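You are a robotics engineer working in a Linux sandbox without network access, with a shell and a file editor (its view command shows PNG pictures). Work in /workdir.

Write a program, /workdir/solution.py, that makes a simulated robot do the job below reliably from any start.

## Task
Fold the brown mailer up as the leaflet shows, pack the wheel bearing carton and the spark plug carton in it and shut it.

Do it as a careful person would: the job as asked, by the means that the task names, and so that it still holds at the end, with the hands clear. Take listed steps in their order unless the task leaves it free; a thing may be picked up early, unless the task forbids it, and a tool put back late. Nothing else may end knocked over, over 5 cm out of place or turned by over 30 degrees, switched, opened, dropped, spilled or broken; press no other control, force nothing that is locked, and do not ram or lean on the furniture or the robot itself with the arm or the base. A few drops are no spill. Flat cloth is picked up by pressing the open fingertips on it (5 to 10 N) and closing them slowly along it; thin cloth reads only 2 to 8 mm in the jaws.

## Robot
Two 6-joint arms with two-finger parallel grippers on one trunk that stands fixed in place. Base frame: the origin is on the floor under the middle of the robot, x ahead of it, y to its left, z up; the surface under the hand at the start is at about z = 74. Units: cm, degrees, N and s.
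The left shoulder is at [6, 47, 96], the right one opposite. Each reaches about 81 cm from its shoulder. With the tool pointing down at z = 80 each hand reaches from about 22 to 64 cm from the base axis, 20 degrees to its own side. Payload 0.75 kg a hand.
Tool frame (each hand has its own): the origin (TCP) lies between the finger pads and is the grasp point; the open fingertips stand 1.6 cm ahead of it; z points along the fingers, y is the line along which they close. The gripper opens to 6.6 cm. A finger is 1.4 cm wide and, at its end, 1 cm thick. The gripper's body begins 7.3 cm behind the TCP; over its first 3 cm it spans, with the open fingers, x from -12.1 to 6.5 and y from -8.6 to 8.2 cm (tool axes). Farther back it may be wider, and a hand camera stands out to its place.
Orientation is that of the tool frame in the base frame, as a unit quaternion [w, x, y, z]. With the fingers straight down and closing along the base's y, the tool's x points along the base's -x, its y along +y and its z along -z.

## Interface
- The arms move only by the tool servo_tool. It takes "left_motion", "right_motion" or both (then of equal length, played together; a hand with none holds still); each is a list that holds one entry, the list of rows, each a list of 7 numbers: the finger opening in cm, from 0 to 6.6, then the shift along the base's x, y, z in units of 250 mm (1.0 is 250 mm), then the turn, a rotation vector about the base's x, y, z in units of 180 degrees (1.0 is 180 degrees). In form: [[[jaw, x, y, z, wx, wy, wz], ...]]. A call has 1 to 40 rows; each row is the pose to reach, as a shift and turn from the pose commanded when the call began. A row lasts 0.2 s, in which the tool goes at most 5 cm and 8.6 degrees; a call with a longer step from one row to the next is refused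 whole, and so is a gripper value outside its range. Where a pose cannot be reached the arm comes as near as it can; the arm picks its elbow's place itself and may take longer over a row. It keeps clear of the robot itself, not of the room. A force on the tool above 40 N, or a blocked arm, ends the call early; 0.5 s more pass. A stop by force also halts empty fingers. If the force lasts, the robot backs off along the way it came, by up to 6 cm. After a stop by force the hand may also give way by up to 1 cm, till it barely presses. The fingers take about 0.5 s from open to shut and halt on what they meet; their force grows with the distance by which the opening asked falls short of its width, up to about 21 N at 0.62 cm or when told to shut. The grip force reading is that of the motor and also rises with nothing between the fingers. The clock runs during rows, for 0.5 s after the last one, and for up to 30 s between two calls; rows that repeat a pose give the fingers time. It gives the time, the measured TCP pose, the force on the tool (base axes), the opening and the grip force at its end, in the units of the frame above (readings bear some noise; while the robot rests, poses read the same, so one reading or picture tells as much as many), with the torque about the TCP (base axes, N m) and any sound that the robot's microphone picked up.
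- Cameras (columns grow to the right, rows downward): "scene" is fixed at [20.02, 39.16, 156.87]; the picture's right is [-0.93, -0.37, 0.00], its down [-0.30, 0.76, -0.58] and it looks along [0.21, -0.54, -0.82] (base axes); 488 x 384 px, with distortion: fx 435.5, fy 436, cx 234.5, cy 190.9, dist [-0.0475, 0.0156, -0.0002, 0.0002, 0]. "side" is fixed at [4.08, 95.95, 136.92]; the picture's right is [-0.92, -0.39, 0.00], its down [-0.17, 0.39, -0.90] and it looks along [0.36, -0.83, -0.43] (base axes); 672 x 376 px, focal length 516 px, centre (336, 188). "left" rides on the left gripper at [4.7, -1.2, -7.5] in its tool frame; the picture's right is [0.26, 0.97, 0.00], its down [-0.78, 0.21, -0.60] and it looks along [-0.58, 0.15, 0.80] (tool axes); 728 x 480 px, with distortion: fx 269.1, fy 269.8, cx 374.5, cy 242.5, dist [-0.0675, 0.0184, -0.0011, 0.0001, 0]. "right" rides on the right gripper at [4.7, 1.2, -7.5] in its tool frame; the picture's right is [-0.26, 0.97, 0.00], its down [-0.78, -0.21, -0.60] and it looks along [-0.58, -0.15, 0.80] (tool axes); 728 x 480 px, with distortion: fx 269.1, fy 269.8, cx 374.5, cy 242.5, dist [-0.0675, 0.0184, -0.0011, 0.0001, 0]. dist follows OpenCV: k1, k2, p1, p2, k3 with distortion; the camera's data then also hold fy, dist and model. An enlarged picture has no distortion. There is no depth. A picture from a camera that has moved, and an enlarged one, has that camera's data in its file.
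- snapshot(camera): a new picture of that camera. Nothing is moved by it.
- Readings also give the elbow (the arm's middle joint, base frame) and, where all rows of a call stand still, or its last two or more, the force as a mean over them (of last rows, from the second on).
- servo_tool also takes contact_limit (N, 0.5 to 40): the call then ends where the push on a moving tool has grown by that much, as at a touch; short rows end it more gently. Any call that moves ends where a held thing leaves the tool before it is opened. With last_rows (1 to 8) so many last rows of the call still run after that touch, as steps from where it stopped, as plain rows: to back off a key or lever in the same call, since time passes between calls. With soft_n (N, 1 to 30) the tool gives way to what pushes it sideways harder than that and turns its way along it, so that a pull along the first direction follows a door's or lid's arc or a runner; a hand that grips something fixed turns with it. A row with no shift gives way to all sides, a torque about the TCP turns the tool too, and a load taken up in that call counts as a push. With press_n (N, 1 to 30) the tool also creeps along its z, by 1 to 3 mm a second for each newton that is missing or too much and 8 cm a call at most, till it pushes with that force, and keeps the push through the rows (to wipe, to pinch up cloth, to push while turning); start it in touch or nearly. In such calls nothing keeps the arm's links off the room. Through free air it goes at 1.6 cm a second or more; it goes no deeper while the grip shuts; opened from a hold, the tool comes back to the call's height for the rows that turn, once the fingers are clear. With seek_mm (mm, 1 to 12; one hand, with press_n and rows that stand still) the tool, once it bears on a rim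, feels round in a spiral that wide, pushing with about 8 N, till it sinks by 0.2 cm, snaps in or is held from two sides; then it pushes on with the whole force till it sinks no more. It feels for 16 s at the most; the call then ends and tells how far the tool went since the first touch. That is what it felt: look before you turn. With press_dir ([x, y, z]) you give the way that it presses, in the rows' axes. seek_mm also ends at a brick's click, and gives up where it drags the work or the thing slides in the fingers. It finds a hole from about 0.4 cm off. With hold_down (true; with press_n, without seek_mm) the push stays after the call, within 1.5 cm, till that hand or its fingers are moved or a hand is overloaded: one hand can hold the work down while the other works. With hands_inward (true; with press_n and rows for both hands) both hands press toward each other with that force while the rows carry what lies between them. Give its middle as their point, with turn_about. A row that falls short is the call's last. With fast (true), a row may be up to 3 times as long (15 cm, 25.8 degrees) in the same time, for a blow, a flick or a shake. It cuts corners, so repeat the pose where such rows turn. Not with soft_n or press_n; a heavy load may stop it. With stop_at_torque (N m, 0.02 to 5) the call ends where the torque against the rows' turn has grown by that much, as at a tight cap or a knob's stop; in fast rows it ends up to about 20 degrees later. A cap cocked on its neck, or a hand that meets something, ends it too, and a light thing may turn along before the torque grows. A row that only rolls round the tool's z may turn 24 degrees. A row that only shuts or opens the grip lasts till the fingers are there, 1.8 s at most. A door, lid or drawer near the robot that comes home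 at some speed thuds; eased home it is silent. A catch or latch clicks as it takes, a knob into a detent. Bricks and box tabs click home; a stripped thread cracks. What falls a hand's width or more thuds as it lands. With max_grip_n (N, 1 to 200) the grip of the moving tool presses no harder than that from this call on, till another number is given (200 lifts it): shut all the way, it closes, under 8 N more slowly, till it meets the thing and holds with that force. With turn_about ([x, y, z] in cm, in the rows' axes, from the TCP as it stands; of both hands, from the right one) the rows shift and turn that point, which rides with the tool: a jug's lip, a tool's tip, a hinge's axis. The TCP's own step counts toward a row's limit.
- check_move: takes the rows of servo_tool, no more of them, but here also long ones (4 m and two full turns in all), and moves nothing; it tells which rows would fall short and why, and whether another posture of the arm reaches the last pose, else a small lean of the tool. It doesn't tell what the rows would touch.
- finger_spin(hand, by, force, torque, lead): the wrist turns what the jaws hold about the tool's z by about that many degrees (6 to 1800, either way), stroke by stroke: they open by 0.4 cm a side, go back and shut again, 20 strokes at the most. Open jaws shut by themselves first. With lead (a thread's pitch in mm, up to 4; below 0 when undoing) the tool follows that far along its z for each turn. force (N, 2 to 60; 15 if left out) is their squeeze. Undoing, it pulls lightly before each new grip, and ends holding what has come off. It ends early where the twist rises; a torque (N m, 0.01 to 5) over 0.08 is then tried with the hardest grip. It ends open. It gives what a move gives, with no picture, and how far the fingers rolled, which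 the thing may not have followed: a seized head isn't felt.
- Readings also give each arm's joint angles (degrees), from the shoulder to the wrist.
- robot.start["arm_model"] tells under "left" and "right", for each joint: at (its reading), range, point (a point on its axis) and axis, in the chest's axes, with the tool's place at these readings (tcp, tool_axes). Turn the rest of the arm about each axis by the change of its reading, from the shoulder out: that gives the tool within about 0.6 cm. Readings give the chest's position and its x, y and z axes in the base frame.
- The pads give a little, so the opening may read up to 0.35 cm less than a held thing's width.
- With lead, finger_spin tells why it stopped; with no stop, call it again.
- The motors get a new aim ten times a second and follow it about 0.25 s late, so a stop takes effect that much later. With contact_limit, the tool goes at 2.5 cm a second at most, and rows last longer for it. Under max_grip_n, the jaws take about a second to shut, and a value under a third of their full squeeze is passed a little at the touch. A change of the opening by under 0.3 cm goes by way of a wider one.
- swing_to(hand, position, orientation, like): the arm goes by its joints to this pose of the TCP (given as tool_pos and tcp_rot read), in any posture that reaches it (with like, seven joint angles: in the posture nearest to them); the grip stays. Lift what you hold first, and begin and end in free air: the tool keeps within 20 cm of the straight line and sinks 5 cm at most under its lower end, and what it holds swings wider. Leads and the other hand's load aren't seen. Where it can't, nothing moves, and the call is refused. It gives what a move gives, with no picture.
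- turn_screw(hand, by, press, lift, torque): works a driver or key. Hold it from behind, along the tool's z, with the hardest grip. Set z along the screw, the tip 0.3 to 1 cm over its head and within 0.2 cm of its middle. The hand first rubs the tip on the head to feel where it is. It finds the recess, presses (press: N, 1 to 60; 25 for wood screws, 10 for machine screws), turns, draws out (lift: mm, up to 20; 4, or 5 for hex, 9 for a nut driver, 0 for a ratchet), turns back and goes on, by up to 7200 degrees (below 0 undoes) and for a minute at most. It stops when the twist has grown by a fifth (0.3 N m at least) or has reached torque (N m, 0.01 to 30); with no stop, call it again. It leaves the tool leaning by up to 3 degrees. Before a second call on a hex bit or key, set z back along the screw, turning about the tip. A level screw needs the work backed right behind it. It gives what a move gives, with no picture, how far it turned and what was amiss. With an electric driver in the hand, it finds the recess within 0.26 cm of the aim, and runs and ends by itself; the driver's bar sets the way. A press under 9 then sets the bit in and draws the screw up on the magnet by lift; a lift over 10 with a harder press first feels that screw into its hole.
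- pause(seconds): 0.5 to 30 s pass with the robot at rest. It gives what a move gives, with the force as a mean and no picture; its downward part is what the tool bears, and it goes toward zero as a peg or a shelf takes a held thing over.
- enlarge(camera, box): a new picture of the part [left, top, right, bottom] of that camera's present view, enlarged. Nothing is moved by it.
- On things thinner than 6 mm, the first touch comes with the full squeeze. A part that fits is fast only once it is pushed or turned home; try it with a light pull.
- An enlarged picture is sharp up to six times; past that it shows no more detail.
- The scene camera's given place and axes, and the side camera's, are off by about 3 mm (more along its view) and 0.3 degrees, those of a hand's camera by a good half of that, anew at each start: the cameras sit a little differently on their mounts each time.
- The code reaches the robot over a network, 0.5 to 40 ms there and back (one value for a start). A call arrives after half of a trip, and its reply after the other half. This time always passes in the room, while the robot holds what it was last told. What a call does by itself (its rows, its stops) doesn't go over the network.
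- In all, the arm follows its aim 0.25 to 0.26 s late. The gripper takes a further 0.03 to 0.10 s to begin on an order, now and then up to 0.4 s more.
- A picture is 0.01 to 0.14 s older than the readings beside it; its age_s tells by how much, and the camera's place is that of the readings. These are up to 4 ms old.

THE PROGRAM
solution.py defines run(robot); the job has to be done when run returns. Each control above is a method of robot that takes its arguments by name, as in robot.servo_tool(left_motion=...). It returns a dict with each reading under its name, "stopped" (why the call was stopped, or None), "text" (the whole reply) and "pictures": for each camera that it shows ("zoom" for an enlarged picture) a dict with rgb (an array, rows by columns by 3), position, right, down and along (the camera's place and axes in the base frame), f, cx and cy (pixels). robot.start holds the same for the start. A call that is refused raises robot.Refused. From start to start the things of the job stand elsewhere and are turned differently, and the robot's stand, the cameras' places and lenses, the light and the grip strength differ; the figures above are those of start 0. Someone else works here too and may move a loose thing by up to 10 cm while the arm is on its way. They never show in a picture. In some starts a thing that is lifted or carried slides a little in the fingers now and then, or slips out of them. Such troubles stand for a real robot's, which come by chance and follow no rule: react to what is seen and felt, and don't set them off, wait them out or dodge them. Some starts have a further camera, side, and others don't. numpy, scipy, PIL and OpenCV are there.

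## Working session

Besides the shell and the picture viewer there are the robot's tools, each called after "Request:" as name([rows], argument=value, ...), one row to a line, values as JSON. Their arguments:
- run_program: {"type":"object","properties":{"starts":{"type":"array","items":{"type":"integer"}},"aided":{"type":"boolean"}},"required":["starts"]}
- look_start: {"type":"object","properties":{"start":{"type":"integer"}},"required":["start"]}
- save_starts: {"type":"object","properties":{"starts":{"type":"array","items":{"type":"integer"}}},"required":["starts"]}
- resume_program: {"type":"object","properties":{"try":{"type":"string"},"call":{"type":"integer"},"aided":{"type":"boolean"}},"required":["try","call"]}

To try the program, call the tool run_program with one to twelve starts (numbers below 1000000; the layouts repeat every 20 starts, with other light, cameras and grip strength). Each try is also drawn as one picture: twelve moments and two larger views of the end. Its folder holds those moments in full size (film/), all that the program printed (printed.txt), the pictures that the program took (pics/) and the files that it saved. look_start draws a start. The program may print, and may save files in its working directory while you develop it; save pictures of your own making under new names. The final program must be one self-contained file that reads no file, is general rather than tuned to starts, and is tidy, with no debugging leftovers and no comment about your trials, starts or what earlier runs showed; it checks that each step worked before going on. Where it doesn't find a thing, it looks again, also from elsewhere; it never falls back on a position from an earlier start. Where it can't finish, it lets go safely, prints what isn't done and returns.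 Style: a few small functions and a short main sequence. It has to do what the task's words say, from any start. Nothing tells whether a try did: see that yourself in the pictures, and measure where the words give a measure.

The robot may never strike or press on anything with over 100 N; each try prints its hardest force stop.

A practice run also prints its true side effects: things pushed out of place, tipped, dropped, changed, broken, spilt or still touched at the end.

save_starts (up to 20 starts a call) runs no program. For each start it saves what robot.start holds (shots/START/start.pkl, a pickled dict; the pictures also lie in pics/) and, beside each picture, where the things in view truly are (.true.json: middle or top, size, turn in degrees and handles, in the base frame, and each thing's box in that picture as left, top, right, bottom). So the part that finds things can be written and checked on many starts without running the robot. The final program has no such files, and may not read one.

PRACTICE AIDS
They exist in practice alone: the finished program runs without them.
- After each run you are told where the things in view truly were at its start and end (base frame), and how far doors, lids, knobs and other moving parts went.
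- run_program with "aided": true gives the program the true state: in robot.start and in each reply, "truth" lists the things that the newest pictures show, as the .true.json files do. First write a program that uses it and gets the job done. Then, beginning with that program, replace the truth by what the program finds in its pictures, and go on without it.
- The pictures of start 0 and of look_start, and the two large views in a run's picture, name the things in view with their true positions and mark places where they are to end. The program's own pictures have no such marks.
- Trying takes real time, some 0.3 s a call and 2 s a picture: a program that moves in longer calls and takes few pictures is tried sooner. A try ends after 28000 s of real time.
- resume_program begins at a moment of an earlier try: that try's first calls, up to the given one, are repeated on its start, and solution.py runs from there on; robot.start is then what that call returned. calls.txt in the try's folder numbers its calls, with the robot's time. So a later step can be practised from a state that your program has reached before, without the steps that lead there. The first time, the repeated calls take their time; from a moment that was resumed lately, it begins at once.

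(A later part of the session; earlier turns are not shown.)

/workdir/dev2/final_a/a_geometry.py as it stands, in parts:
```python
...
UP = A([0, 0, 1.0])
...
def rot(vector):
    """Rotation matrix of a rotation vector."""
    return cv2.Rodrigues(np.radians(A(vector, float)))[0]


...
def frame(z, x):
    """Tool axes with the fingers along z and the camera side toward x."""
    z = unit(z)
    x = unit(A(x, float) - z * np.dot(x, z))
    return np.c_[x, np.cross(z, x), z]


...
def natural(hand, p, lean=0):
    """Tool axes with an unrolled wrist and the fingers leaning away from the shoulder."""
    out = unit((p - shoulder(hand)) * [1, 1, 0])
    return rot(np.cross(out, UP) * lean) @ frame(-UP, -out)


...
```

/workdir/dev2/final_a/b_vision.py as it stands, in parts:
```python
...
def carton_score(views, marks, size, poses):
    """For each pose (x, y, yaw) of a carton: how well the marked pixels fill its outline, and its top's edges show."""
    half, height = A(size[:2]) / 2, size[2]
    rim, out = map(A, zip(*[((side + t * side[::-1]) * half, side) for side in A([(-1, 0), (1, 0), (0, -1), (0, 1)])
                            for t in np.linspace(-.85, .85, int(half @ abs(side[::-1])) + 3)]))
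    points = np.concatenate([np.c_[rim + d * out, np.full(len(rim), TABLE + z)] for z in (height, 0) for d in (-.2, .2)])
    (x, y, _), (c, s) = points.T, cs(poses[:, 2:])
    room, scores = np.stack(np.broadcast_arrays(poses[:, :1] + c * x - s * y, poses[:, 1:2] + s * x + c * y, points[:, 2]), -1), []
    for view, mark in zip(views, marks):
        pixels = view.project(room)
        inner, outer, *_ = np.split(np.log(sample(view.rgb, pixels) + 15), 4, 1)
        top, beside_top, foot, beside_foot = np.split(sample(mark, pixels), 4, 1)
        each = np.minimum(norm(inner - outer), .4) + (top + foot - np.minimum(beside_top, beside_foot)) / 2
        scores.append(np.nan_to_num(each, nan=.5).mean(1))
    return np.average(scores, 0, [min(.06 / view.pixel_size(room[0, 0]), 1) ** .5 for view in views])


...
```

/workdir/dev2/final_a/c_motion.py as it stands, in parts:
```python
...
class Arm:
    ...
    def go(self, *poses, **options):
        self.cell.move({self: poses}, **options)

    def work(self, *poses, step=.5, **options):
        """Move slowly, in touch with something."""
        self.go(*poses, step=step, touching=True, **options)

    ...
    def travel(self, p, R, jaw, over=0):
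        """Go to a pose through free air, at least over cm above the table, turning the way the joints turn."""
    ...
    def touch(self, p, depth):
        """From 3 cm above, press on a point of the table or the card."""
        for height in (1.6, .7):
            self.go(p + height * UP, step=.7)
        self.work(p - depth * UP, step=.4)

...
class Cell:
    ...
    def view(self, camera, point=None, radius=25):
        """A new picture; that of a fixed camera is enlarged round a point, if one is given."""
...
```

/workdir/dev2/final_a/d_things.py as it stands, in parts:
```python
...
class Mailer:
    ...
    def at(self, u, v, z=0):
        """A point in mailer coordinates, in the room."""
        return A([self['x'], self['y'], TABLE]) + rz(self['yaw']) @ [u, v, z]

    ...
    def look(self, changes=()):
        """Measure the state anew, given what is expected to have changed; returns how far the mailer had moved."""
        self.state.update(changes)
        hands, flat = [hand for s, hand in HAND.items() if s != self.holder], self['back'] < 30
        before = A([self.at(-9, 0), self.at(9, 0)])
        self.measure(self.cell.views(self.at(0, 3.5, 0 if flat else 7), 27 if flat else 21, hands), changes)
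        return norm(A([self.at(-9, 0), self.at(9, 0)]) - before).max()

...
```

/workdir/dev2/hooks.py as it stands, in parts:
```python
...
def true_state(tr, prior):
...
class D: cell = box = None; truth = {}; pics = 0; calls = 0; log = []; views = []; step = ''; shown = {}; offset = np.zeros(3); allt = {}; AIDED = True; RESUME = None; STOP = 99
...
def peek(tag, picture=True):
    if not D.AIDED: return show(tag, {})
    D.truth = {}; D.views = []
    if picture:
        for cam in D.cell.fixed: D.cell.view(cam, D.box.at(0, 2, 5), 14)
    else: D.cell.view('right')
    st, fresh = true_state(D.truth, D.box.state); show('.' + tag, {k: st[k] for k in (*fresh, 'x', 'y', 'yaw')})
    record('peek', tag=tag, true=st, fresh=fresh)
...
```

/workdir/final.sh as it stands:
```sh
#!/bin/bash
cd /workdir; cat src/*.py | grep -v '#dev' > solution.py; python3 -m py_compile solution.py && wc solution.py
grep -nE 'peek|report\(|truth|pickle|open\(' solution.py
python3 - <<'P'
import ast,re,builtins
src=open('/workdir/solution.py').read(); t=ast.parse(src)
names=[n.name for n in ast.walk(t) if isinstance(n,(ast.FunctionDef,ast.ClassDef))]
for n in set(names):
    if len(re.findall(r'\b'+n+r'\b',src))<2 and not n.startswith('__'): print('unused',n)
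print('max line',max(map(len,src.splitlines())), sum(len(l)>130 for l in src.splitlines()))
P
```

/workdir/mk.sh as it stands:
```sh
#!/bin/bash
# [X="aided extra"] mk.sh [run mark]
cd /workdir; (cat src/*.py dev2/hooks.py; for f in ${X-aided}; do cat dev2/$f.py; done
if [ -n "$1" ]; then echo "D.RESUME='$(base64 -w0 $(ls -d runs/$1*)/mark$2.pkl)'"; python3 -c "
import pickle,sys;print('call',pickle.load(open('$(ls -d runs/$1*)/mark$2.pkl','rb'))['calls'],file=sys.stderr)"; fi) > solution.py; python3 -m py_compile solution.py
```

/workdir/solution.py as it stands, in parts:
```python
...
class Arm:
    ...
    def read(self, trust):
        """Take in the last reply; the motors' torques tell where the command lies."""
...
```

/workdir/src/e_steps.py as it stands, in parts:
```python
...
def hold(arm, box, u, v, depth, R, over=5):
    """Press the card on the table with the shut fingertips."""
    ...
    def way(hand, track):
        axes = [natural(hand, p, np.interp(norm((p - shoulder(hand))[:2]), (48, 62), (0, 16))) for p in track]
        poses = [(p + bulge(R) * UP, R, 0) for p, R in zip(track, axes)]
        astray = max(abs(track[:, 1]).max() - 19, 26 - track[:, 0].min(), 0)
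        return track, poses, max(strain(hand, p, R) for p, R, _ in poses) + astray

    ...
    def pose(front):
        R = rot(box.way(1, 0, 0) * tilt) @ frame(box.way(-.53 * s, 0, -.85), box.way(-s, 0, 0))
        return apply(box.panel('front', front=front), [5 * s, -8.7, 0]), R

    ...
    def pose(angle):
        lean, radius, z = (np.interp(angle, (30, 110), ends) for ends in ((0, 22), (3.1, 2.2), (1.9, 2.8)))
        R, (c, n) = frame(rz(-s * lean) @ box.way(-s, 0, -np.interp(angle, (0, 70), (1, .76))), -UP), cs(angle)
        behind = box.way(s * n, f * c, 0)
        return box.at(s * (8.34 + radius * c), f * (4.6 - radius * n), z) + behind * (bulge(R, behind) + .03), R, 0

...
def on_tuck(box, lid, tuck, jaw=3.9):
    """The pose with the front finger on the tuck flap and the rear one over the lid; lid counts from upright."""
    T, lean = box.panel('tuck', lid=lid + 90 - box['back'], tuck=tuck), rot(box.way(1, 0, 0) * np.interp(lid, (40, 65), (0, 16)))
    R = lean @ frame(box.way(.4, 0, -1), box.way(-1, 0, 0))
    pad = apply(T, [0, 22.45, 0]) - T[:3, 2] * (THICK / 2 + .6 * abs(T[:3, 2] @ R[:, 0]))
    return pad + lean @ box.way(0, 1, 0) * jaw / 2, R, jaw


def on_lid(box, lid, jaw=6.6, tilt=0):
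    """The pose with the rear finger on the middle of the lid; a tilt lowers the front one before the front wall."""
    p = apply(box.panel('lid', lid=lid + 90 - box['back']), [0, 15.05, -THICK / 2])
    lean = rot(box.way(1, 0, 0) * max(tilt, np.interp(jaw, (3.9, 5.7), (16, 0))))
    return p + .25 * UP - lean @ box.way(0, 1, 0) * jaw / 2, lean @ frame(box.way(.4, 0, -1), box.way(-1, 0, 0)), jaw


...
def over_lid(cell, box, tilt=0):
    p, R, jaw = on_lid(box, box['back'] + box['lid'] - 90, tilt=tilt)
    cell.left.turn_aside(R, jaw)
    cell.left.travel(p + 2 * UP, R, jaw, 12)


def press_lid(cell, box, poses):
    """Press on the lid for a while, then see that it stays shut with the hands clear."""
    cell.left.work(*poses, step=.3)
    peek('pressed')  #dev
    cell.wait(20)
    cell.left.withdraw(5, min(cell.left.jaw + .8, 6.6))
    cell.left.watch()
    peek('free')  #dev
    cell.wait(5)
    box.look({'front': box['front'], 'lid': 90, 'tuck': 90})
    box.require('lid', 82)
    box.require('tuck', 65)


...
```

```bash
cd /workdir; sed -i "s/box.look({'front': box\['front'\], 'lid': 90, 'tuck': 90})/box.look({'front': 86, 'lid': 90, 'tuck': 90})/" src/e_steps.py
cat > dev2/scoop.py <<'E'

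D.STOP = 5
def bend_handle(cell, box):
    arm = cell.right
    hold(cell.left, box, -7, 15.5, 1.1, natural('left', box.at(-7, 15.5), 24))
    axes = rot(box.way(1, 0, 0) * 6) @ frame(-UP, box.way(0, -1, 0))
    box.look()
    def truth():
        D.truth = {}; cell.view('right'); st = true_state(D.truth, box.state)[0]; D.views = []
        return st
    for squeeze, z, down in ((.9, .07, -2.2), (.9, .07, -2.2), (1.2, .07, -2.2), (.6, .07, -2.2), (.9, -.08, -2.2), (1.2, -.08, -2.2), (.9, .2, -2.2), (1.2, .2, -2.2), (1.5, .07, -2.2), (.9, .07, -2.2)):
        edge = partial(scoop, box.at(7.77, 15.8, z), box.way(1, 0, 0), axes)
        p, R, _ = edge(0, 5.65, 3, 6.6)
        arm.travel(p + 3 * UP, R, 6.6, 5)
        s0 = truth()
        arm.touch(p, .15)
        h0 = arm.pose()[0][2] - p[2] + z
        arm.work(*[edge(down, 5.05 - squeeze, 3, 5)] * 2)
        s1 = truth(); lag = (arm.pose()[0] - arm.goal[0]) @ box.way(1, 0, 0); h1 = arm.pose()[0][2] - arm.goal[0][2] + z - .17
        arm.work(*[edge(angle, 5.05 - squeeze, 3 + min(angle, 50) / 4, 5) for angle in (2, 5, 9, 15)])
        s2 = truth()
        arm.work(edge(5, 5.05 - squeeze, 4, 5), edge(5, 6, 4, 5))
        arm.go(p + 3 * UP)
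        print('EXP sq %.1f z %.2f | h %.2f %.2f lag %.2f shift %.2f wing %.0f -> %.0f' % (squeeze, z, h0, h1, lag, s1['y'] - s0['y'], s1['right wing'], s2['right wing']))
        box.look()
    raise SystemError
E
X="aided scoop" ./mk.sh
```

```text
(no output)
```

Request:
run_program(starts=[84,60,41,55,62], aided=true)

```text
start 84: the program ran to its end; ended at 302 s after 311 calls; force stops 0; side effects: mailer lid is still touched; picture: runs/063_start84/film.png
truly, at the start (base frame, cm): brown mailer middle [40.0, 5.6, 74.1], turned 175.0 degrees; wheel bearing carton middle [29.5, -22.6, 74.8], turned -13.0 degrees; brown mailer inside top [39.9, 5.2, 74.2], turned 175.0 degrees; spark plug carton middle [45.3, -25.4, 75.0], turned -125.0 degrees; brown mailer right outer wall middle [28.5, 6.7, 74.1], turned to -0.0 degrees (shut 90.0, open 0.0); brown mailer right front ear middle [30.4, 13.9, 74.1], turned to -0.0 degrees (shut 90.0, open 0.0); brown mailer front wall middle [40.7, 13.1, 74.1], turned to 0.0 degrees (shut 90.0, open 0.0); brown mailer right wall top middle [25.3, 7.0, 74.1], turned to -0.0 degrees (shut 90.0, open 0.0); brown mailer right back ear middle [29.0, -0.8, 74.1], turned to 0.0 degrees (shut 90.0, open 0.0); brown mailer back wall middle [39.3, -1.9, 74.1], turned to -0.0 degrees (shut 90.0, open 0.0); brown mailer right inner wall middle [22.2, 7.3, 74.1], turned to -0.0 degrees (shut 90.0, open 0.0); brown mailer tuck flap middle [37.9, -16.4, 74.1], turned to -0.0 degrees (shut 90.0, open 0.0); brown mailer left front ear middle [50.9, 12.0, 74.1], turned to -0.0 degrees (shut 90.0, open 0.0); brown mailer left outer wall middle [51.5, 4.6, 74.1], turned to -0.0 degrees (shut 90.0, open 0.0); brown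 mailer right lid wing middle [28.7, -8.4, 74.1], turned to 0.0 degrees (shut 90.0, open 0.0); brown mailer lid middle [38.6, -9.3, 74.1], turned to -0.0 degrees (shut 90.0, open 0.0)
truly, at the end (base frame, cm): brown mailer middle [36.9, -1.1, 74.1], turned -87.0 degrees; wheel bearing carton middle [27.8, -27.2, 74.8], turned -90.0 degrees; brown mailer inside top [37.3, -1.1, 74.2], turned -87.0 degrees; spark plug carton middle [46.9, -27.1, 75.0], turned -180.0 degrees; brown mailer left lid wing middle [51.3, 9.7, 74.1], turned to 0.3 degrees (shut 90.0, open 0.0); brown mailer right lid wing middle [52.5, -10.2, 74.1], turned to 0.4 degrees (shut 90.0, open 0.0); brown mailer lid middle [51.9, -0.2, 74.1], turned to 0.1 degrees (shut 90.0, open 0.0); brown mailer left back ear middle [43.6, 9.6, 74.1], turned to 0.3 degrees (shut 90.0, open 0.0); brown mailer right back ear middle [44.9, -11.0, 74.1], turned to 0.0 degrees (shut 90.0, open 0.0); brown mailer tuck flap middle [59.0, 0.2, 74.1], turned to 0.1 degrees (shut 90.0, open 0.0); brown mailer back wall middle [44.5, -0.7, 74.1], turned to -0.1 degrees (shut 90.0, open 0.0); brown mailer left outer wall middle [36.2, 10.4, 74.1], turned to 0.0 degrees (shut 90.0, open 0.0); brown mailer right outer wall middle [37.6, -12.7, 74.1], turned to -0.0 degrees (shut 90.0, open 0.0); brown mailer left wall top middle [36.0, 13.6, 74.1], turned to 0.5 degrees (shut 90.0, open 0.0); brown mailer right wall top middle [37.8, -15.8, 74.1], turned to 0.0 degrees (shut 90.0, open 0.0); brown mailer right inner wall middle [38.0, -18.9, 74.1], turned to 0.0 degrees (shut 90.0, open 0.0)
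truly, parts that move: brown mailer right outer wall turns from 90 (shut) to 0 (open) degrees: -0 at the start, -0.1 to -0 on the way, -0 at the end; brown mailer right front ear turns from 90 (shut) to 0 (open) degrees: -0 at the start, -0 to 0.1 on the way, 0.1 at the end; brown mailer front wall turns from 90 (shut) to 0 (open) degrees: 0 at the start, 0 to 0.1 on the way, 0.1 at the end; brown mailer right wall top turns from 90 (shut) to 0 (open) degrees: -0 at the start, -0 to -0 on the way, 0 at the end; brown mailer right back ear turns from 90 (shut) to 0 (open) degrees: 0 at the start, -0.1 to 0.1 on the way, 0 at the end; brown mailer back wall turns from 90 (shut) to 0 (open) degrees: -0 at the start, -0.1 to -0 on the way, -0.1 at the end; brown mailer right inner wall turns from 90 (shut) to 0 (open) degrees: -0 at the start, -0 to -0 on the way, 0 at the end; brown mailer tuck flap turns from 90 (shut) to 0 (open) degrees: -0 at the start, -0 to 0.2 on the way, 0.1 at the end
~~~~^^^^^^^^^^^
  File "solution.py", line 1718, in bend_handle
    raise SystemError
SystemError

start 60: the program ran to its end; ended at 303 s after 300 calls; force stops 0; side effects: mailer lid is still touched; picture: runs/063_start60/film.png
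truly, at the start (base frame, cm): brown mailer middle [38.1, -1.4, 74.1], turned -81.0 degrees; wheel bearing carton middle [38.2, -27.2, 74.8], turned 101.0 degrees; brown mailer inside top [38.5, -1.4, 74.2], turned -81.0 degrees; spark plug carton middle [56.6, -22.1, 75.0], turned -37.0 degrees; brown mailer left front ear middle [29.1, 7.6, 74.1], turned to -0.0 degrees (shut 90.0, open 0.0); brown mailer front wall middle [30.7, -2.6, 74.1], turned to 0.0 degrees (shut 90.0, open 0.0); brown mailer right inner wall middle [41.0, -19.0, 74.1], turned to -0.0 degrees (shut 90.0, open 0.0); brown mailer left outer wall middle [36.2, 10.0, 74.1], turned to -0.0 degrees (shut 90.0, open 0.0); brown mailer left wall top middle [35.7, 13.1, 74.1], turned to -0.0 degrees (shut 90.0, open 0.0); brown mailer right wall top middle [40.4, -16.0, 74.1], turned to -0.0 degrees (shut 90.0, open 0.0); brown mailer left inner wall middle [35.2, 16.2, 74.1], turned to -0.0 degrees (shut 90.0, open 0.0); brown mailer right front ear middle [32.5, -12.8, 74.1], turned to -0.0 degrees (shut 90.0, open 0.0); brown mailer left back ear middle [43.7, 10.0, 74.1], turned to 0.0 degrees (shut 90.0, open 0.0); brown mailer back wall middle [45.5, -0.2, 74.1], turned to -0.0 degrees (shut 90.0, open 0.0); brown mailer right outer wall middle [39.9, -12.8, 74.1], turned to -0.0 degrees (shut 90.0, open 0.0); brown mailer right back ear middle [47.0, -10.4, 74.1], turned to 0.0 degrees (shut 90.0, open 0.0)
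truly, at the end (base frame, cm): brown mailer middle [36.6, -1.5, 74.1], turned -85.0 degrees; wheel bearing carton middle [27.3, -27.1, 74.8], turned 89.0 degrees; brown mailer inside top [37.0, -1.5, 74.2], turned -85.0 degrees; spark plug carton middle [46.2, -27.2, 75.0], turned 0.0 degrees; brown mailer left lid wing middle [50.7, 9.7, 74.1], turned to 0.3 degrees (shut 90.0, open 0.0); brown mailer right lid wing middle [52.4, -10.1, 74.1], turned to 0.1 degrees (shut 90.0, open 0.0); brown mailer lid middle [51.5, -0.2, 74.1], turned to 0.1 degrees (shut 90.0, open 0.0); brown mailer left back ear middle [43.0, 9.4, 74.1], turned to 0.2 degrees (shut 90.0, open 0.0); brown mailer right back ear middle [44.8, -11.2, 74.1], turned to 0.1 degrees (shut 90.0, open 0.0); brown mailer tuck flap middle [58.6, 0.4, 74.1], turned to 0.1 degrees (shut 90.0, open 0.0); brown mailer back wall middle [44.1, -0.9, 74.1], turned to -0.1 degrees (shut 90.0, open 0.0); brown mailer left outer wall middle [35.6, 10.0, 74.1], turned to 0.1 degrees (shut 90.0, open 0.0); brown mailer right outer wall middle [37.6, -13.0, 74.1], turned to -0.0 degrees (shut 90.0, open 0.0); brown mailer left wall top middle [35.3, 13.2, 74.1], turned to -0.1 degrees (shut 90.0, open 0.0); brown mailer right wall top middle [37.8, -16.2, 74.1], turned to 0.6 degrees (shut 90.0, open 0.0); brown mailer right inner wall middle [38.1, -19.3, 74.1], turned to -0.0 degrees (shut 90.0, open 0.0)
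truly, parts that move: brown mailer left front ear turns from 90 (shut) to 0 (open) degrees: -0 at the start, -0 to -0 on the way, -0 at the end; brown mailer front wall turns from 90 (shut) to 0 (open) degrees: 0 at the start, 0 to 0 on the way, 0 at the end; brown mailer right inner wall turns from 90 (shut) to 0 (open) degrees: -0 at the start, -0 to -0 on the way, -0 at the end; brown mailer left outer wall turns from 90 (shut) to 0 (open) degrees: -0 at the start, -0.1 to 0.1 on the way, 0.1 at the end; brown mailer left wall top turns from 90 (shut) to 0 (open) degrees: -0 at the start, -0.4 to -0 on the way, -0.1 at the end; brown mailer right wall top turns from 90 (shut) to 0 (open) degrees: -0 at the start, -0 to 0.8 on the way, 0.6 at the end; brown mailer left inner wall turns from 90 (shut) to 0 (open) degrees: -0 at the start, -0 to 0.5 on the way, 0.2 at the end; brown mailer right front ear turns from 90 (shut) to 0 (open) degrees: -0 at the start, -0 to -0 on the way, 0 at the end
~~~~^^^^^^^^^^^
  File "solution.py", line 1718, in bend_handle
    raise SystemError
SystemError

start 41: the program ran to its end; ended at 395 s after 413 calls; force stops 1, the hardest at 40 N; side effects: mailer lid is still touched; picture: runs/063_start41/film.png
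truly, at the start (base frame, cm): brown mailer middle [41.5, 6.9, 74.1], turned -152.0 degrees; wheel bearing carton middle [60.6, -27.1, 74.8], turned 25.0 degrees; brown mailer inside top [41.7, 6.5, 74.2], turned -152.0 degrees; spark plug carton middle [40.6, -32.6, 75.0], turned 15.0 degrees; brown mailer right outer wall middle [31.3, 1.5, 74.1], turned to -0.0 degrees (shut 90.0, open 0.0); brown mailer right front ear middle [28.9, 8.6, 74.1], turned to -0.0 degrees (shut 90.0, open 0.0); brown mailer right wall top middle [28.4, 0.0, 74.1], turned to -0.0 degrees (shut 90.0, open 0.0); brown mailer front wall middle [38.0, 13.5, 74.1], turned to 0.0 degrees (shut 90.0, open 0.0); brown mailer right back ear middle [35.8, -4.4, 74.1], turned to 0.0 degrees (shut 90.0, open 0.0); brown mailer right inner wall middle [25.7, -1.4, 74.1], turned to -0.0 degrees (shut 90.0, open 0.0); brown mailer back wall middle [45.0, 0.2, 74.1], turned to -0.0 degrees (shut 90.0, open 0.0); brown mailer right lid wing middle [39.7, -11.0, 74.1], turned to 0.0 degrees (shut 90.0, open 0.0); brown mailer left front ear middle [47.2, 18.2, 74.1], turned to -0.0 degrees (shut 90.0, open 0.0); brown mailer lid middle [48.4, -6.4, 74.1], turned to -0.0 degrees (shut 90.0, open 0.0); brown mailer left outer wall middle [51.7, 12.2, 74.1], turned to -0.0 degrees (shut 90.0, open 0.0); brown mailer left back ear middle [54.1, 5.1, 74.1], turned to 0.0 degrees (shut 90.0, open 0.0)
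truly, at the end (base frame, cm): brown mailer middle [37.9, -2.2, 74.1], turned -81.0 degrees; wheel bearing carton middle [27.6, -26.7, 74.8], turned -91.0 degrees; brown mailer inside top [38.3, -2.1, 74.2], turned -81.0 degrees; spark plug carton middle [46.8, -27.1, 75.0], turned 1.0 degrees; brown mailer left lid wing middle [51.2, 10.0, 74.1], turned to 0.5 degrees (shut 90.0, open 0.0); brown mailer right lid wing middle [54.4, -9.6, 74.1], turned to 0.6 degrees (shut 90.0, open 0.0); brown mailer lid middle [52.7, 0.2, 74.1], turned to 0.1 degrees (shut 90.0, open 0.0); brown mailer left back ear middle [43.6, 9.2, 74.1], turned to 0.3 degrees (shut 90.0, open 0.0); brown mailer right back ear middle [46.9, -11.2, 74.1], turned to 0.0 degrees (shut 90.0, open 0.0); brown mailer tuck flap middle [59.8, 1.3, 74.1], turned to 0.2 degrees (shut 90.0, open 0.0); brown mailer back wall middle [45.4, -1.0, 74.1], turned to -0.1 degrees (shut 90.0, open 0.0); brown mailer left outer wall middle [36.1, 9.2, 74.1], turned to 0.0 degrees (shut 90.0, open 0.0); brown mailer right outer wall middle [39.8, -13.6, 74.1], turned to -0.0 degrees (shut 90.0, open 0.0); brown mailer right wall top middle [40.3, -16.7, 74.1], turned to 0.0 degrees (shut 90.0, open 0.0); brown mailer left wall top middle [35.6, 12.4, 74.1], turned to 0.8 degrees (shut 90.0, open 0.0); brown mailer right inner wall middle [40.8, -19.8, 74.1], turned to -0.0 degrees (shut 90.0, open 0.0)
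truly, parts that move: brown mailer right outer wall turns from 90 (shut) to 0 (open) degrees: -0 at the start, -0.1 to -0 on the way, -0 at the end; brown mailer right front ear turns from 90 (shut) to 0 (open) degrees: -0 at the start, -0 to 0.1 on the way, 0.1 at the end; brown mailer right wall top turns from 90 (shut) to 0 (open) degrees: -0 at the start, -0 to -0 on the way, 0 at the end; brown mailer front wall turns from 90 (shut) to 0 (open) degrees: 0 at the start, 0 to 0.1 on the way, 0.1 at the end; brown mailer right back ear turns from 90 (shut) to 0 (open) degrees: 0 at the start, -0.1 to 0.1 on the way, 0 at the end; brown mailer right inner wall turns from 90 (shut) to 0 (open) degrees: -0 at the start, -0 to -0 on the way, -0 at the end; brown mailer back wall turns from 90 (shut) to 0 (open) degrees: -0 at the start, -0.2 to -0 on the way, -0.1 at the end; brown mailer right lid wing turns from 90 (shut) to 0 (open) degrees: 0 at the start, -0.1 to 14.1 on the way, 0.6 at the end
~~~~^^^^^^^^^^^
  File "solution.py", line 1718, in bend_handle
    raise SystemError
SystemError

start 55: the program ran to its end; ended at 691 s after 750 calls; force stops 3, the hardest at 40 N; side effects: mailer lid is still touched; picture: runs/063_start55/film.png
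truly, at the start (base frame, cm): brown mailer middle [36.1, -6.1, 74.1], turned -117.0 degrees; wheel bearing carton middle [37.3, -27.7, 74.8], turned -66.0 degrees; brown mailer inside top [36.5, -6.3, 74.2], turned -117.0 degrees; spark plug carton middle [24.7, -29.2, 75.0], turned 75.0 degrees; brown mailer front wall middle [29.4, -2.7, 74.1], turned to 0.0 degrees (shut 90.0, open 0.0); brown mailer left front ear middle [34.2, 6.4, 74.1], turned to -0.0 degrees (shut 90.0, open 0.0); brown mailer left outer wall middle [41.4, 4.2, 74.1], turned to -0.0 degrees (shut 90.0, open 0.0); brown mailer back wall middle [42.9, -9.5, 74.1], turned to -0.0 degrees (shut 90.0, open 0.0); brown mailer left wall top middle [42.8, 7.0, 74.1], turned to -0.0 degrees (shut 90.0, open 0.0); brown mailer left back ear middle [47.4, -0.2, 74.1], turned to 0.0 degrees (shut 90.0, open 0.0); brown mailer left inner wall middle [44.2, 9.8, 74.1], turned to -0.0 degrees (shut 90.0, open 0.0); brown mailer right front ear middle [24.9, -12.0, 74.1], turned to -0.0 degrees (shut 90.0, open 0.0); brown mailer right outer wall middle [30.9, -16.4, 74.1], turned to -0.0 degrees (shut 90.0, open 0.0); brown mailer right back ear middle [38.0, -18.6, 74.1], turned to 0.0 degrees (shut 90.0, open 0.0); brown mailer lid middle [49.5, -12.9, 74.1], turned to -0.0 degrees (shut 90.0, open 0.0); brown mailer right inner wall middle [28.1, -22.0, 74.1], turned to -0.0 degrees (shut 90.0, open 0.0)
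truly, at the end (base frame, cm): brown mailer middle [37.4, -2.6, 74.1], turned -82.0 degrees; wheel bearing carton middle [54.1, -27.3, 74.8], turned -89.0 degrees; brown mailer inside top [37.8, -2.6, 74.2], turned -82.0 degrees; spark plug carton middle [46.3, -27.1, 75.0], turned -1.0 degrees; brown mailer left lid wing middle [50.8, 9.4, 74.1], turned to 0.3 degrees (shut 90.0, open 0.0); brown mailer right lid wing middle [53.7, -10.3, 74.2], turned to 1.3 degrees (shut 90.0, open 0.0); brown mailer lid middle [52.3, -0.5, 74.1], turned to 0.0 degrees (shut 90.0, open 0.0); brown mailer left back ear middle [43.2, 8.6, 74.1], turned to 0.3 degrees (shut 90.0, open 0.0); brown mailer right back ear middle [46.2, -11.8, 74.1], turned to 0.1 degrees (shut 90.0, open 0.0); brown mailer tuck flap middle [59.3, 0.6, 74.1], turned to 0.2 degrees (shut 90.0, open 0.0); brown mailer back wall middle [44.9, -1.5, 74.1], turned to -0.1 degrees (shut 90.0, open 0.0); brown mailer left outer wall middle [35.7, 8.8, 74.1], turned to 0.0 degrees (shut 90.0, open 0.0); brown mailer right outer wall middle [39.1, -14.1, 74.1], turned to -0.0 degrees (shut 90.0, open 0.0); brown mailer right wall top middle [39.6, -17.2, 74.1], turned to 0.5 degrees (shut 90.0, open 0.0); brown mailer left wall top middle [35.3, 11.9, 74.1], turned to -0.1 degrees (shut 90.0, open 0.0); brown mailer right inner wall middle [40.0, -20.3, 74.1], turned to -0.1 degrees (shut 90.0, open 0.0)
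truly, parts that move: brown mailer front wall turns from 90 (shut) to 0 (open) degrees: 0 at the start, 0 to 0.1 on the way, 0.1 at the end; brown mailer left front ear turns from 90 (shut) to 0 (open) degrees: -0 at the start, -0 to -0 on the way, 0 at the end; brown mailer left outer wall turns from 90 (shut) to 0 (open) degrees: -0 at the start, -0.1 to -0 on the way, 0 at the end; brown mailer back wall turns from 90 (shut) to 0 (open) degrees: -0 at the start, -0.1 to -0 on the way, -0.1 at the end; brown mailer left wall top turns from 90 (shut) to 0 (open) degrees: -0 at the start, -0.4 to 0.7 on the way, -0.1 at the end; brown mailer left back ear turns from 90 (shut) to 0 (open) degrees: 0 at the start, 0 to 0.3 on the way, 0.3 at the end; brown mailer left inner wall turns from 90 (shut) to 0 (open) degrees: -0 at the start, -0 to 0.5 on the way, 0.1 at the end; brown mailer right front ear turns from 90 (shut) to 0 (open) degrees: -0 at the start, -0 to -0 on the way, 0 at the end
~~~~^^^^^^^^^^^
  File "solution.py", line 1718, in bend_handle
    raise SystemError
SystemError

start 62: the program ran to its end; ended at 723 s after 742 calls; force stops 6, the hardest at 40 N; side effects: none; picture: runs/063_start62/film.png
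truly, at the start (base frame, cm): brown mailer middle [34.9, 1.5, 74.1], turned -85.0 degrees; wheel bearing carton middle [33.3, -32.8, 74.8], turned 107.0 degrees; brown mailer inside top [35.3, 1.5, 74.2], turned -85.0 degrees; spark plug carton middle [30.7, -24.1, 75.0], turned -122.0 degrees; brown mailer left outer wall middle [33.8, 13.0, 74.1], turned to -0.0 degrees (shut 90.0, open 0.0); brown mailer front wall middle [27.4, 0.8, 74.1], turned to 0.0 degrees (shut 90.0, open 0.0); brown mailer back wall middle [42.4, 2.1, 74.1], turned to -0.0 degrees (shut 90.0, open 0.0); brown mailer left front ear middle [26.6, 11.1, 74.1], turned to -0.0 degrees (shut 90.0, open 0.0); brown mailer left back ear middle [41.3, 12.4, 74.1], turned to 0.0 degrees (shut 90.0, open 0.0); brown mailer left wall top middle [33.6, 16.1, 74.1], turned to -0.0 degrees (shut 90.0, open 0.0); brown mailer left inner wall middle [33.3, 19.2, 74.1], turned to -0.0 degrees (shut 90.0, open 0.0); brown mailer lid middle [49.8, 2.8, 74.1], turned to -0.0 degrees (shut 90.0, open 0.0); brown mailer left lid wing middle [49.0, 12.7, 74.1], turned to 0.0 degrees (shut 90.0, open 0.0); brown mailer right outer wall middle [36.0, -10.0, 74.1], turned to -0.0 degrees (shut 90.0, open 0.0); brown mailer right front ear middle [28.5, -9.5, 74.1], turned to -0.0 degrees (shut 90.0, open 0.0); brown mailer right back ear middle [43.2, -8.2, 74.1], turned to 0.0 degrees (shut 90.0, open 0.0)
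truly, at the end (base frame, cm): brown mailer middle [37.2, -1.5, 74.1], turned -85.0 degrees; wheel bearing carton middle [54.2, -26.9, 74.8], turned 90.0 degrees; brown mailer inside top [37.6, -1.5, 74.2], turned -85.0 degrees; spark plug carton middle [28.4, -27.1, 75.0], turned 179.0 degrees; brown mailer right inner wall middle [38.9, -19.3, 74.1], turned to -0.1 degrees (shut 90.0, open 0.0); brown mailer left inner wall middle [35.5, 16.3, 74.1], turned to 0.0 degrees (shut 90.0, open 0.0); brown mailer right wall top middle [38.6, -16.2, 74.1], turned to 0.6 degrees (shut 90.0, open 0.0); brown mailer right outer wall middle [38.3, -13.0, 74.1], turned to -0.0 degrees (shut 90.0, open 0.0); brown mailer left wall top middle [35.8, 13.2, 74.1], turned to -0.1 degrees (shut 90.0, open 0.0); brown mailer right front ear middle [30.8, -12.5, 74.1], turned to 0.0 degrees (shut 90.0, open 0.0); brown mailer left outer wall middle [36.1, 10.0, 74.1], turned to 0.2 degrees (shut 90.0, open 0.0); brown mailer left front ear middle [28.9, 8.1, 74.1], turned to 0.3 degrees (shut 90.0, open 0.0); brown mailer right back ear middle [45.5, -11.1, 74.1], turned to 0.0 degrees (shut 90.0, open 0.0); brown mailer left back ear middle [43.6, 9.5, 74.1], turned to 0.6 degrees (shut 90.0, open 0.0); folded work t-shirt middle [45.2, 40.5, 76.9], turned -89.0 degrees; brown mailer front wall middle [29.7, -2.2, 74.1], turned to 0.0 degrees (shut 90.0, open 0.0)
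truly, parts that move: brown mailer left outer wall turns from 90 (shut) to 0 (open) degrees: -0 at the start, -0.1 to 0.5 on the way, 0.2 at the end; brown mailer front wall turns from 90 (shut) to 0 (open) degrees: 0 at the start, 0 to 0.1 on the way, 0 at the end; brown mailer back wall turns from 90 (shut) to 0 (open) degrees: -0 at the start, -0.1 to 0.1 on the way, -0 at the end; brown mailer left front ear turns from 90 (shut) to 0 (open) degrees: -0 at the start, -0 to 0.4 on the way, 0.3 at the end; brown mailer left back ear turns from 90 (shut) to 0 (open) degrees: 0 at the start, -0.2 to 0.6 on the way, 0.6 at the end; brown mailer left wall top turns from 90 (shut) to 0 (open) degrees: -0 at the start, -0.3 to -0 on the way, -0.1 at the end; brown mailer left inner wall turns from 90 (shut) to 0 (open) degrees: -0 at the start, -0 to 0.4 on the way, 0 at the end; brown mailer lid turns from 90 (shut) to 0 (open) degrees: -0 at the start, -0 to 0.1 on the way, 0 at the end
earing carton, pack spark plug carton, fold tuck -1, fold wing -1, fold wing 1, shut, square front
```

```bash
cd /workdir; for s in 84 60 41 55 62; do echo "== $s"; grep -E 'EXP|TEXT' runs/063_start$s/printed.txt | cut -c1-130 | head -22; done
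```

```text
== 84
EXP sq 0.9 z 0.07 | h 0.05 0.00 lag 0.83 shift -0.05 wing -0 -> 10
EXP sq 0.9 z 0.07 | h 0.02 -0.04 lag 0.75 shift -0.04 wing -0 -> 7
EXP sq 1.2 z 0.07 | h 0.05 -0.03 lag 1.06 shift -0.10 wing -0 -> 1
EXP sq 0.6 z 0.07 | h 0.05 0.03 lag 0.53 shift -0.08 wing 1 -> 11
EXP sq 0.9 z -0.08 | h 0.03 -0.04 lag 0.81 shift -0.02 wing 0 -> 8
EXP sq 1.2 z -0.08 | h 0.05 -0.04 lag 1.03 shift -0.03 wing 1 -> 8
EXP sq 0.9 z 0.20 | h 0.21 0.00 lag 0.81 shift -0.04 wing -0 -> -0
EXP sq 1.2 z 0.20 | h -0.01 -0.01 lag 1.13 shift -0.03 wing -0 -> 1
EXP sq 1.5 z 0.07 | h 0.12 -0.05 lag 1.36 shift -0.12 wing -0 -> 1
EXP sq 0.9 z 0.07 | h 0.09 0.01 lag 0.88 shift -0.01 wing -0 -> 1
== 60
EXP sq 0.9 z 0.07 | h 0.27 0.06 lag 0.76 shift 0.01 wing -0 -> -0
EXP sq 0.9 z 0.07 | h 0.16 0.05 lag 0.82 shift -0.01 wing -0 -> 0
EXP sq 1.2 z 0.07 | h 0.13 0.03 lag 1.07 shift -0.04 wing 0 -> 7
EXP sq 0.6 z 0.07 | h 0.08 0.07 lag 0.53 shift -0.00 wing -0 -> 0
EXP sq 0.9 z -0.08 | h 0.18 0.07 lag 0.80 shift -0.05 wing 0 -> 10
EXP sq 1.2 z -0.08 | h 0.11 -0.01 lag 1.08 shift -0.08 wing 1 -> 5
EXP sq 0.9 z 0.20 | h 0.24 0.04 lag 0.76 shift -0.01 wing -0 -> 0
EXP sq 1.2 z 0.20 | h 0.31 0.29 lag 0.10 shift -0.01 wing -0 -> -0
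EXP sq 1.5 z 0.07 | h 0.08 -0.01 lag 1.34 shift -0.21 wing -0 -> 6
EXP sq 0.9 z 0.07 | h 0.13 0.05 lag 0.87 shift -0.02 wing -0 -> 0
== 41
EXP sq 0.9 z 0.07 | h 0.03 -0.05 lag 0.89 shift -0.05 wing -0 -> 0
EXP sq 0.9 z 0.07 | h 0.01 -0.05 lag 0.92 shift -0.06 wing -0 -> 1
EXP sq 1.2 z 0.07 | h 0.03 -0.05 lag 1.17 shift -0.10 wing 0 -> 1
EXP sq 0.6 z 0.07 | h 0.05 0.01 lag 0.66 shift -0.05 wing 0 -> -0
EXP sq 0.9 z -0.08 | h -0.02 -0.08 lag 0.90 shift -0.06 wing -0 -> 0
  TEXT t231 ['stopped in row 5 (right hand): the force on the tool passed its limit at 40 N (the readings are from after the stop)
EXP sq 0.9 z 0.07 | h 0.04 0.03 lag 0.93 shift -0.05 wing -0 -> 9
EXP sq 0.9 z 0.07 | h 0.05 0.02 lag 0.88 shift -0.08 wing -0 -> -0
EXP sq 1.2 z 0.07 | h 0.06 -0.03 lag 1.17 shift -0.11 wing 0 -> 0
EXP sq 0.6 z 0.07 | h 0.03 0.03 lag 0.68 shift -0.01 wing -0 -> -0
EXP sq 0.9 z -0.08 | h 0.04 -0.02 lag 0.93 shift -0.03 wing -0 -> 0
EXP sq 1.2 z -0.08 | h 0.07 -0.02 lag 1.21 shift -0.09 wing -0 -> 1
EXP sq 0.9 z 0.20 | h 0.03 0.01 lag 0.95 shift -0.03 wing 0 -> 1
EXP sq 1.2 z 0.20 | h 0.07 -0.02 lag 1.23 shift -0.26 wing 1 -> 14
EXP sq 1.5 z 0.07 | h 0.02 -0.04 lag 1.56 shift -0.29 wing -0 -> 1
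EXP sq 0.9 z 0.07 | h 0.01 -0.04 lag 0.98 shift -0.19 wing 0 -> 11
== 55
EXP sq 0.9 z 0.07 | h 0.13 0.05 lag 0.85 shift -0.07 wing -0 -> 0
EXP sq 0.9 z 0.07 | h 0.13 -0.00 lag 0.88 shift -0.03 wing 0 -> 5
EXP sq 1.2 z 0.07 | h 0.11 0.05 lag 1.15 shift -0.06 wing -0 -> 1
EXP sq 0.6 z 0.07 | h 0.13 0.09 lag 0.57 shift -0.03 wing -0 -> 0
EXP sq 0.9 z -0.08 | h 0.11 0.06 lag 0.88 shift -0.02 wing 0 -> 6
EXP sq 1.2 z -0.08 | h 0.13 0.00 lag 1.11 shift -0.06 wing 0 -> 5
EXP sq 0.9 z 0.20 | h 0.19 0.06 lag 0.87 shift -0.11 wing 0 -> 12
EXP sq 1.2 z 0.20 | h 0.15 0.07 lag 1.21 shift -0.04 wing -0 -> 1
  TEXT t266 ['stopped in row 5 (right hand): the force on the tool passed its limit at 40 N (the readings are from after the stop)
EXP sq 0.9 z 0.07 | h 0.13 0.07 lag 0.79 shift -0.14 wing -0 -> 0
EXP sq 0.9 z 0.07 | h 0.16 0.08 lag 0.79 shift -0.08 wing 0 -> 0
EXP sq 1.2 z 0.07 | h 0.10 0.02 lag 1.15 shift -0.06 wing -0 -> 1
EXP sq 0.6 z 0.07 | h 0.12 0.09 lag 0.61 shift -0.06 wing 1 -> 12
EXP sq 0.9 z -0.08 | h 0.14 0.06 lag 0.94 shift -0.02 wing 0 -> 0
EXP sq 1.2 z -0.08 | h 0.15 0.06 lag 1.15 shift -0.04 wing -0 -> 1
EXP sq 0.9 z 0.20 | h 0.16 0.08 lag 0.92 shift -0.04 wing 0 -> 0
EXP sq 1.2 z 0.20 | h 0.09 0.04 lag 1.14 shift -0.15 wing 0 -> 9
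  TEXT t415 ['stopped in row 5 (right hand): the force on the tool passed its limit at 40 N (the readings are from after the stop)
EXP sq 0.9 z 0.07 | h 0.16 0.09 lag 0.91 shift -0.04 wing 1 -> 9
EXP sq 0.9 z 0.07 | h 0.12 0.11 lag 0.89 shift -0.03 wing 1 -> 9
EXP sq 1.2 z 0.07 | h 0.16 0.07 lag 1.13 shift -0.06 wing 0 -> 7
EXP sq 0.6 z 0.07 | h 0.26 0.16 lag 0.63 shift -0.08 wing 0 -> 0
== 62
EXP sq 0.9 z 0.07 | h 0.12 0.05 lag 0.83 shift -0.11 wing -0 -> 0
EXP sq 0.9 z 0.07 | h 0.09 0.05 lag 0.89 shift -0.02 wing 0 -> 7
EXP sq 1.2 z 0.07 | h 0.12 0.01 lag 1.12 shift -0.08 wing 1 -> 9
EXP sq 0.6 z 0.07 | h 0.15 0.11 lag 0.60 shift -0.01 wing 1 -> 12
EXP sq 0.9 z -0.08 | h 0.13 0.06 lag 0.87 shift -0.02 wing 0 -> 8
  TEXT t208 ['stopped in row 5 (right hand): the force on the tool passed its limit at 40 N (the readings are from after the stop)
EXP sq 0.9 z 0.07 | h 0.12 0.07 lag 0.74 shift 0.01 wing 1 -> 10
EXP sq 0.9 z 0.07 | h 0.18 0.10 lag 0.89 shift -0.03 wing 1 -> 12
EXP sq 1.2 z 0.07 | h 0.13 0.06 lag 1.16 shift -0.02 wing 0 -> 10
EXP sq 0.6 z 0.07 | h 0.17 0.13 lag 0.61 shift -0.06 wing 0 -> 1
EXP sq 0.9 z -0.08 | h 0.15 0.08 lag 0.88 shift 0.00 wing 0 -> 9
  TEXT t312 ['stopped in row 5 (right hand): the force on the tool passed its limit at 40 N (the readings are from after the stop)
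EXP sq 0.9 z 0.07 | h 0.15 0.04 lag 0.86 shift -0.06 wing 1 -> 12
EXP sq 0.9 z 0.07 | h 0.13 0.07 lag 0.87 shift -0.01 wing 1 -> 13
  TEXT t389 ['stopped in row 5 (right hand): the force on the tool passed its limit at 40 N (the readings are from after the stop)
EXP sq 0.9 z 0.07 | h 0.18 0.09 lag 0.80 shift -0.03 wing -0 -> 1
EXP sq 0.9 z 0.07 | h 0.21 0.09 lag 0.85 shift -0.05 wing 0 -> 0
EXP sq 1.2 z 0.07 | h 0.16 0.04 lag 1.14 shift -0.09 wing 0 -> 0
EXP sq 0.6 z 0.07 | h 0.11 0.14 lag 0.60 shift -0.01 wing -0 -> 1
EXP sq 0.9 z -0.08 | h 0.12 0.03 lag 0.88 shift -0.01 wing -0 -> 1
  TEXT t500 ['stopped in row 5 (right hand): the force on the tool passed its limit at 40 N (the readings are from after the stop)
EXP sq 0.9 z 0.07 | h 0.14 0.07 lag 0.87 shift -0.03 wing -0 -> 10
```

```bash
cd /workdir; awk 'length>130{print FILENAME": "FNR": "$0}' src/*.py; python3 - <<'E'
p='src/b_vision.py'; s=open(p).read()
a="""    room, scores = np.stack(np.broadcast_arrays(poses[:, :1] + c * x - s * y, poses[:, 1:2] + s * x + c * y, points[:, 2]), -1), []
"""
b="""    room = np.stack(np.broadcast_arrays(poses[:, :1] + c * x - s * y, poses[:, 1:2] + s * x + c * y, points[:, 2]), -1)
    scores = []
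"""
assert a in s; open(p,'w').write(s.replace(a,b))
E
./mk.sh; timeout 250 python3 dev2/dry.py 7 2>&1 | tail -4; ./final.sh; mkdir -p dev2/final_b; cp src/*.py dev2/final_b/; sed -n '/^def tuck_in/,/^# The job/p' solution.py
```

```text
src/b_vision.py: 326:     room, scores = np.stack(np.broadcast_arrays(poses[:, :1] + c * x - s * y, poses[:, 1:2] + s * x + c * y, points[:, 2]), -1), []
===== 20 square_front[] call 0 t972
   !! withdraw:719<press_lid:1499 l f:front 0.4@1/5
The mailer is packed and shut.
looks 50 t 1010.6000000000007
 1561  9827 71216 solution.py
unused run
max line 129 0
def tuck_in(cell, box):
    """Bring the lid down with the tuck flap curled behind the front wall; the other hand keeps the mailer from sliding."""
    centre(cell, box)
    left, right, rest = cell.left, cell.right, box['back'] + box['lid'] - 90
    p, R, jaw = on_tuck(box, rest, 45)
    left.turn_aside(R, jaw)
    left.travel(p + 2.5 * UP, R, jaw, 22)
    left.work(*[on_tuck(box, max(lid, rest), tuck) for lid, tuck in ((0, 60), (2, 75), (8, 85), (20, 90), (32, 94))])
    box.look({'lid': 125 - box['back'], 'tuck': 90})
    box.require('lid', 22)
    box.require('tuck', 77)
    p, R, _ = against(box.panel('back'), .5, 8.8, frame(box.way(-.7, -.25, -.67), box.way(0, 1, 0)) @ rz(-35))
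    right.turn_aside(R, 0)
    right.travel(p + box.way(1, .6, .6) * 7, R, 0, 12)
    right.go(p + box.way(0, 1, 0) * 1.2, p, step=.7)
    for ways in (((36, 99), (41, 106), (46, 112)), ((53, 118), (60, 119), (66, 116))):
        left.work(*[on_tuck(box, *way) for way in ways], step=.4)
    left.work(*[on_lid(box, *way) for way in np.linspace((73, 3.9), (83, 6.6), 7)], step=.3)
    right.go(p + box.way(0, 1, 0), p + box.way(1, .6, .6) * 7, step=1)
    right.watch()


def over_lid(cell, box, tilt=0):
    p, R, jaw = on_lid(box, box['back'] + box['lid'] - 90, tilt=tilt)
    cell.left.turn_aside(R, jaw)
    cell.left.travel(p + 2 * UP, R, jaw, 12)


def press_lid(cell, box, poses):
    """Press on the lid for a while, then see that it stays shut with the hands clear."""
    cell.left.work(*poses, step=.3)
    cell.wait(20)
    cell.left.withdraw(5, min(cell.left.jaw + .8, 6.6))
    cell.left.watch()
    cell.wait(5)
    box.look({'front': 86, 'lid': 90, 'tuck': 90})
    box.require('lid', 82)
    box.require('tuck', 65)


def shut(cell, box):
    """Tuck the flap in and press the lid home."""
    (tuck_in if box['lid'] < 45 else over_lid)(cell, box)
    press_lid(cell, box, [on_lid(box, 90), on_lid(box, 96)])


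def square_front(cell, box):
    """Push the front wall upright with one finger, while the other holds the mailer down."""
    over_lid(cell, box, 18)
    press_lid(cell, box, [on_lid(box, 100, jaw, 18) for jaw in np.linspace(6.6, 4.4, 6)])
    box.require('front', 84)


# The job
```

```bash
cd /workdir; python3 - <<'E'
p='src/e_steps.py'; s=open(p).read()
a=s[s.index("    for ways in (((36, 99)"):s.index("    left.work(*[on_lid(box, *way) for way in np.linspace((73")]
b="""    left.work(*[on_tuck(box, *way) for way in ((36, 99), (41, 106), (46, 112), (53, 118), (60, 119), (66, 116))], step=.4)
    peek('curled')  #dev
"""
s=s.replace(a,b)
s=s.replace('''def over_lid(cell, box, tilt=0):
''','''def over_lid(cell, box, tilt=0):
    """Bring the left hand over the lowered lid."""
''')
open(p,'w').write(s)
E
./final.sh; cp src/*.py dev2/final_b/
```

```text
 1561  9831 71238 solution.py
unused run
max line 129 0
```

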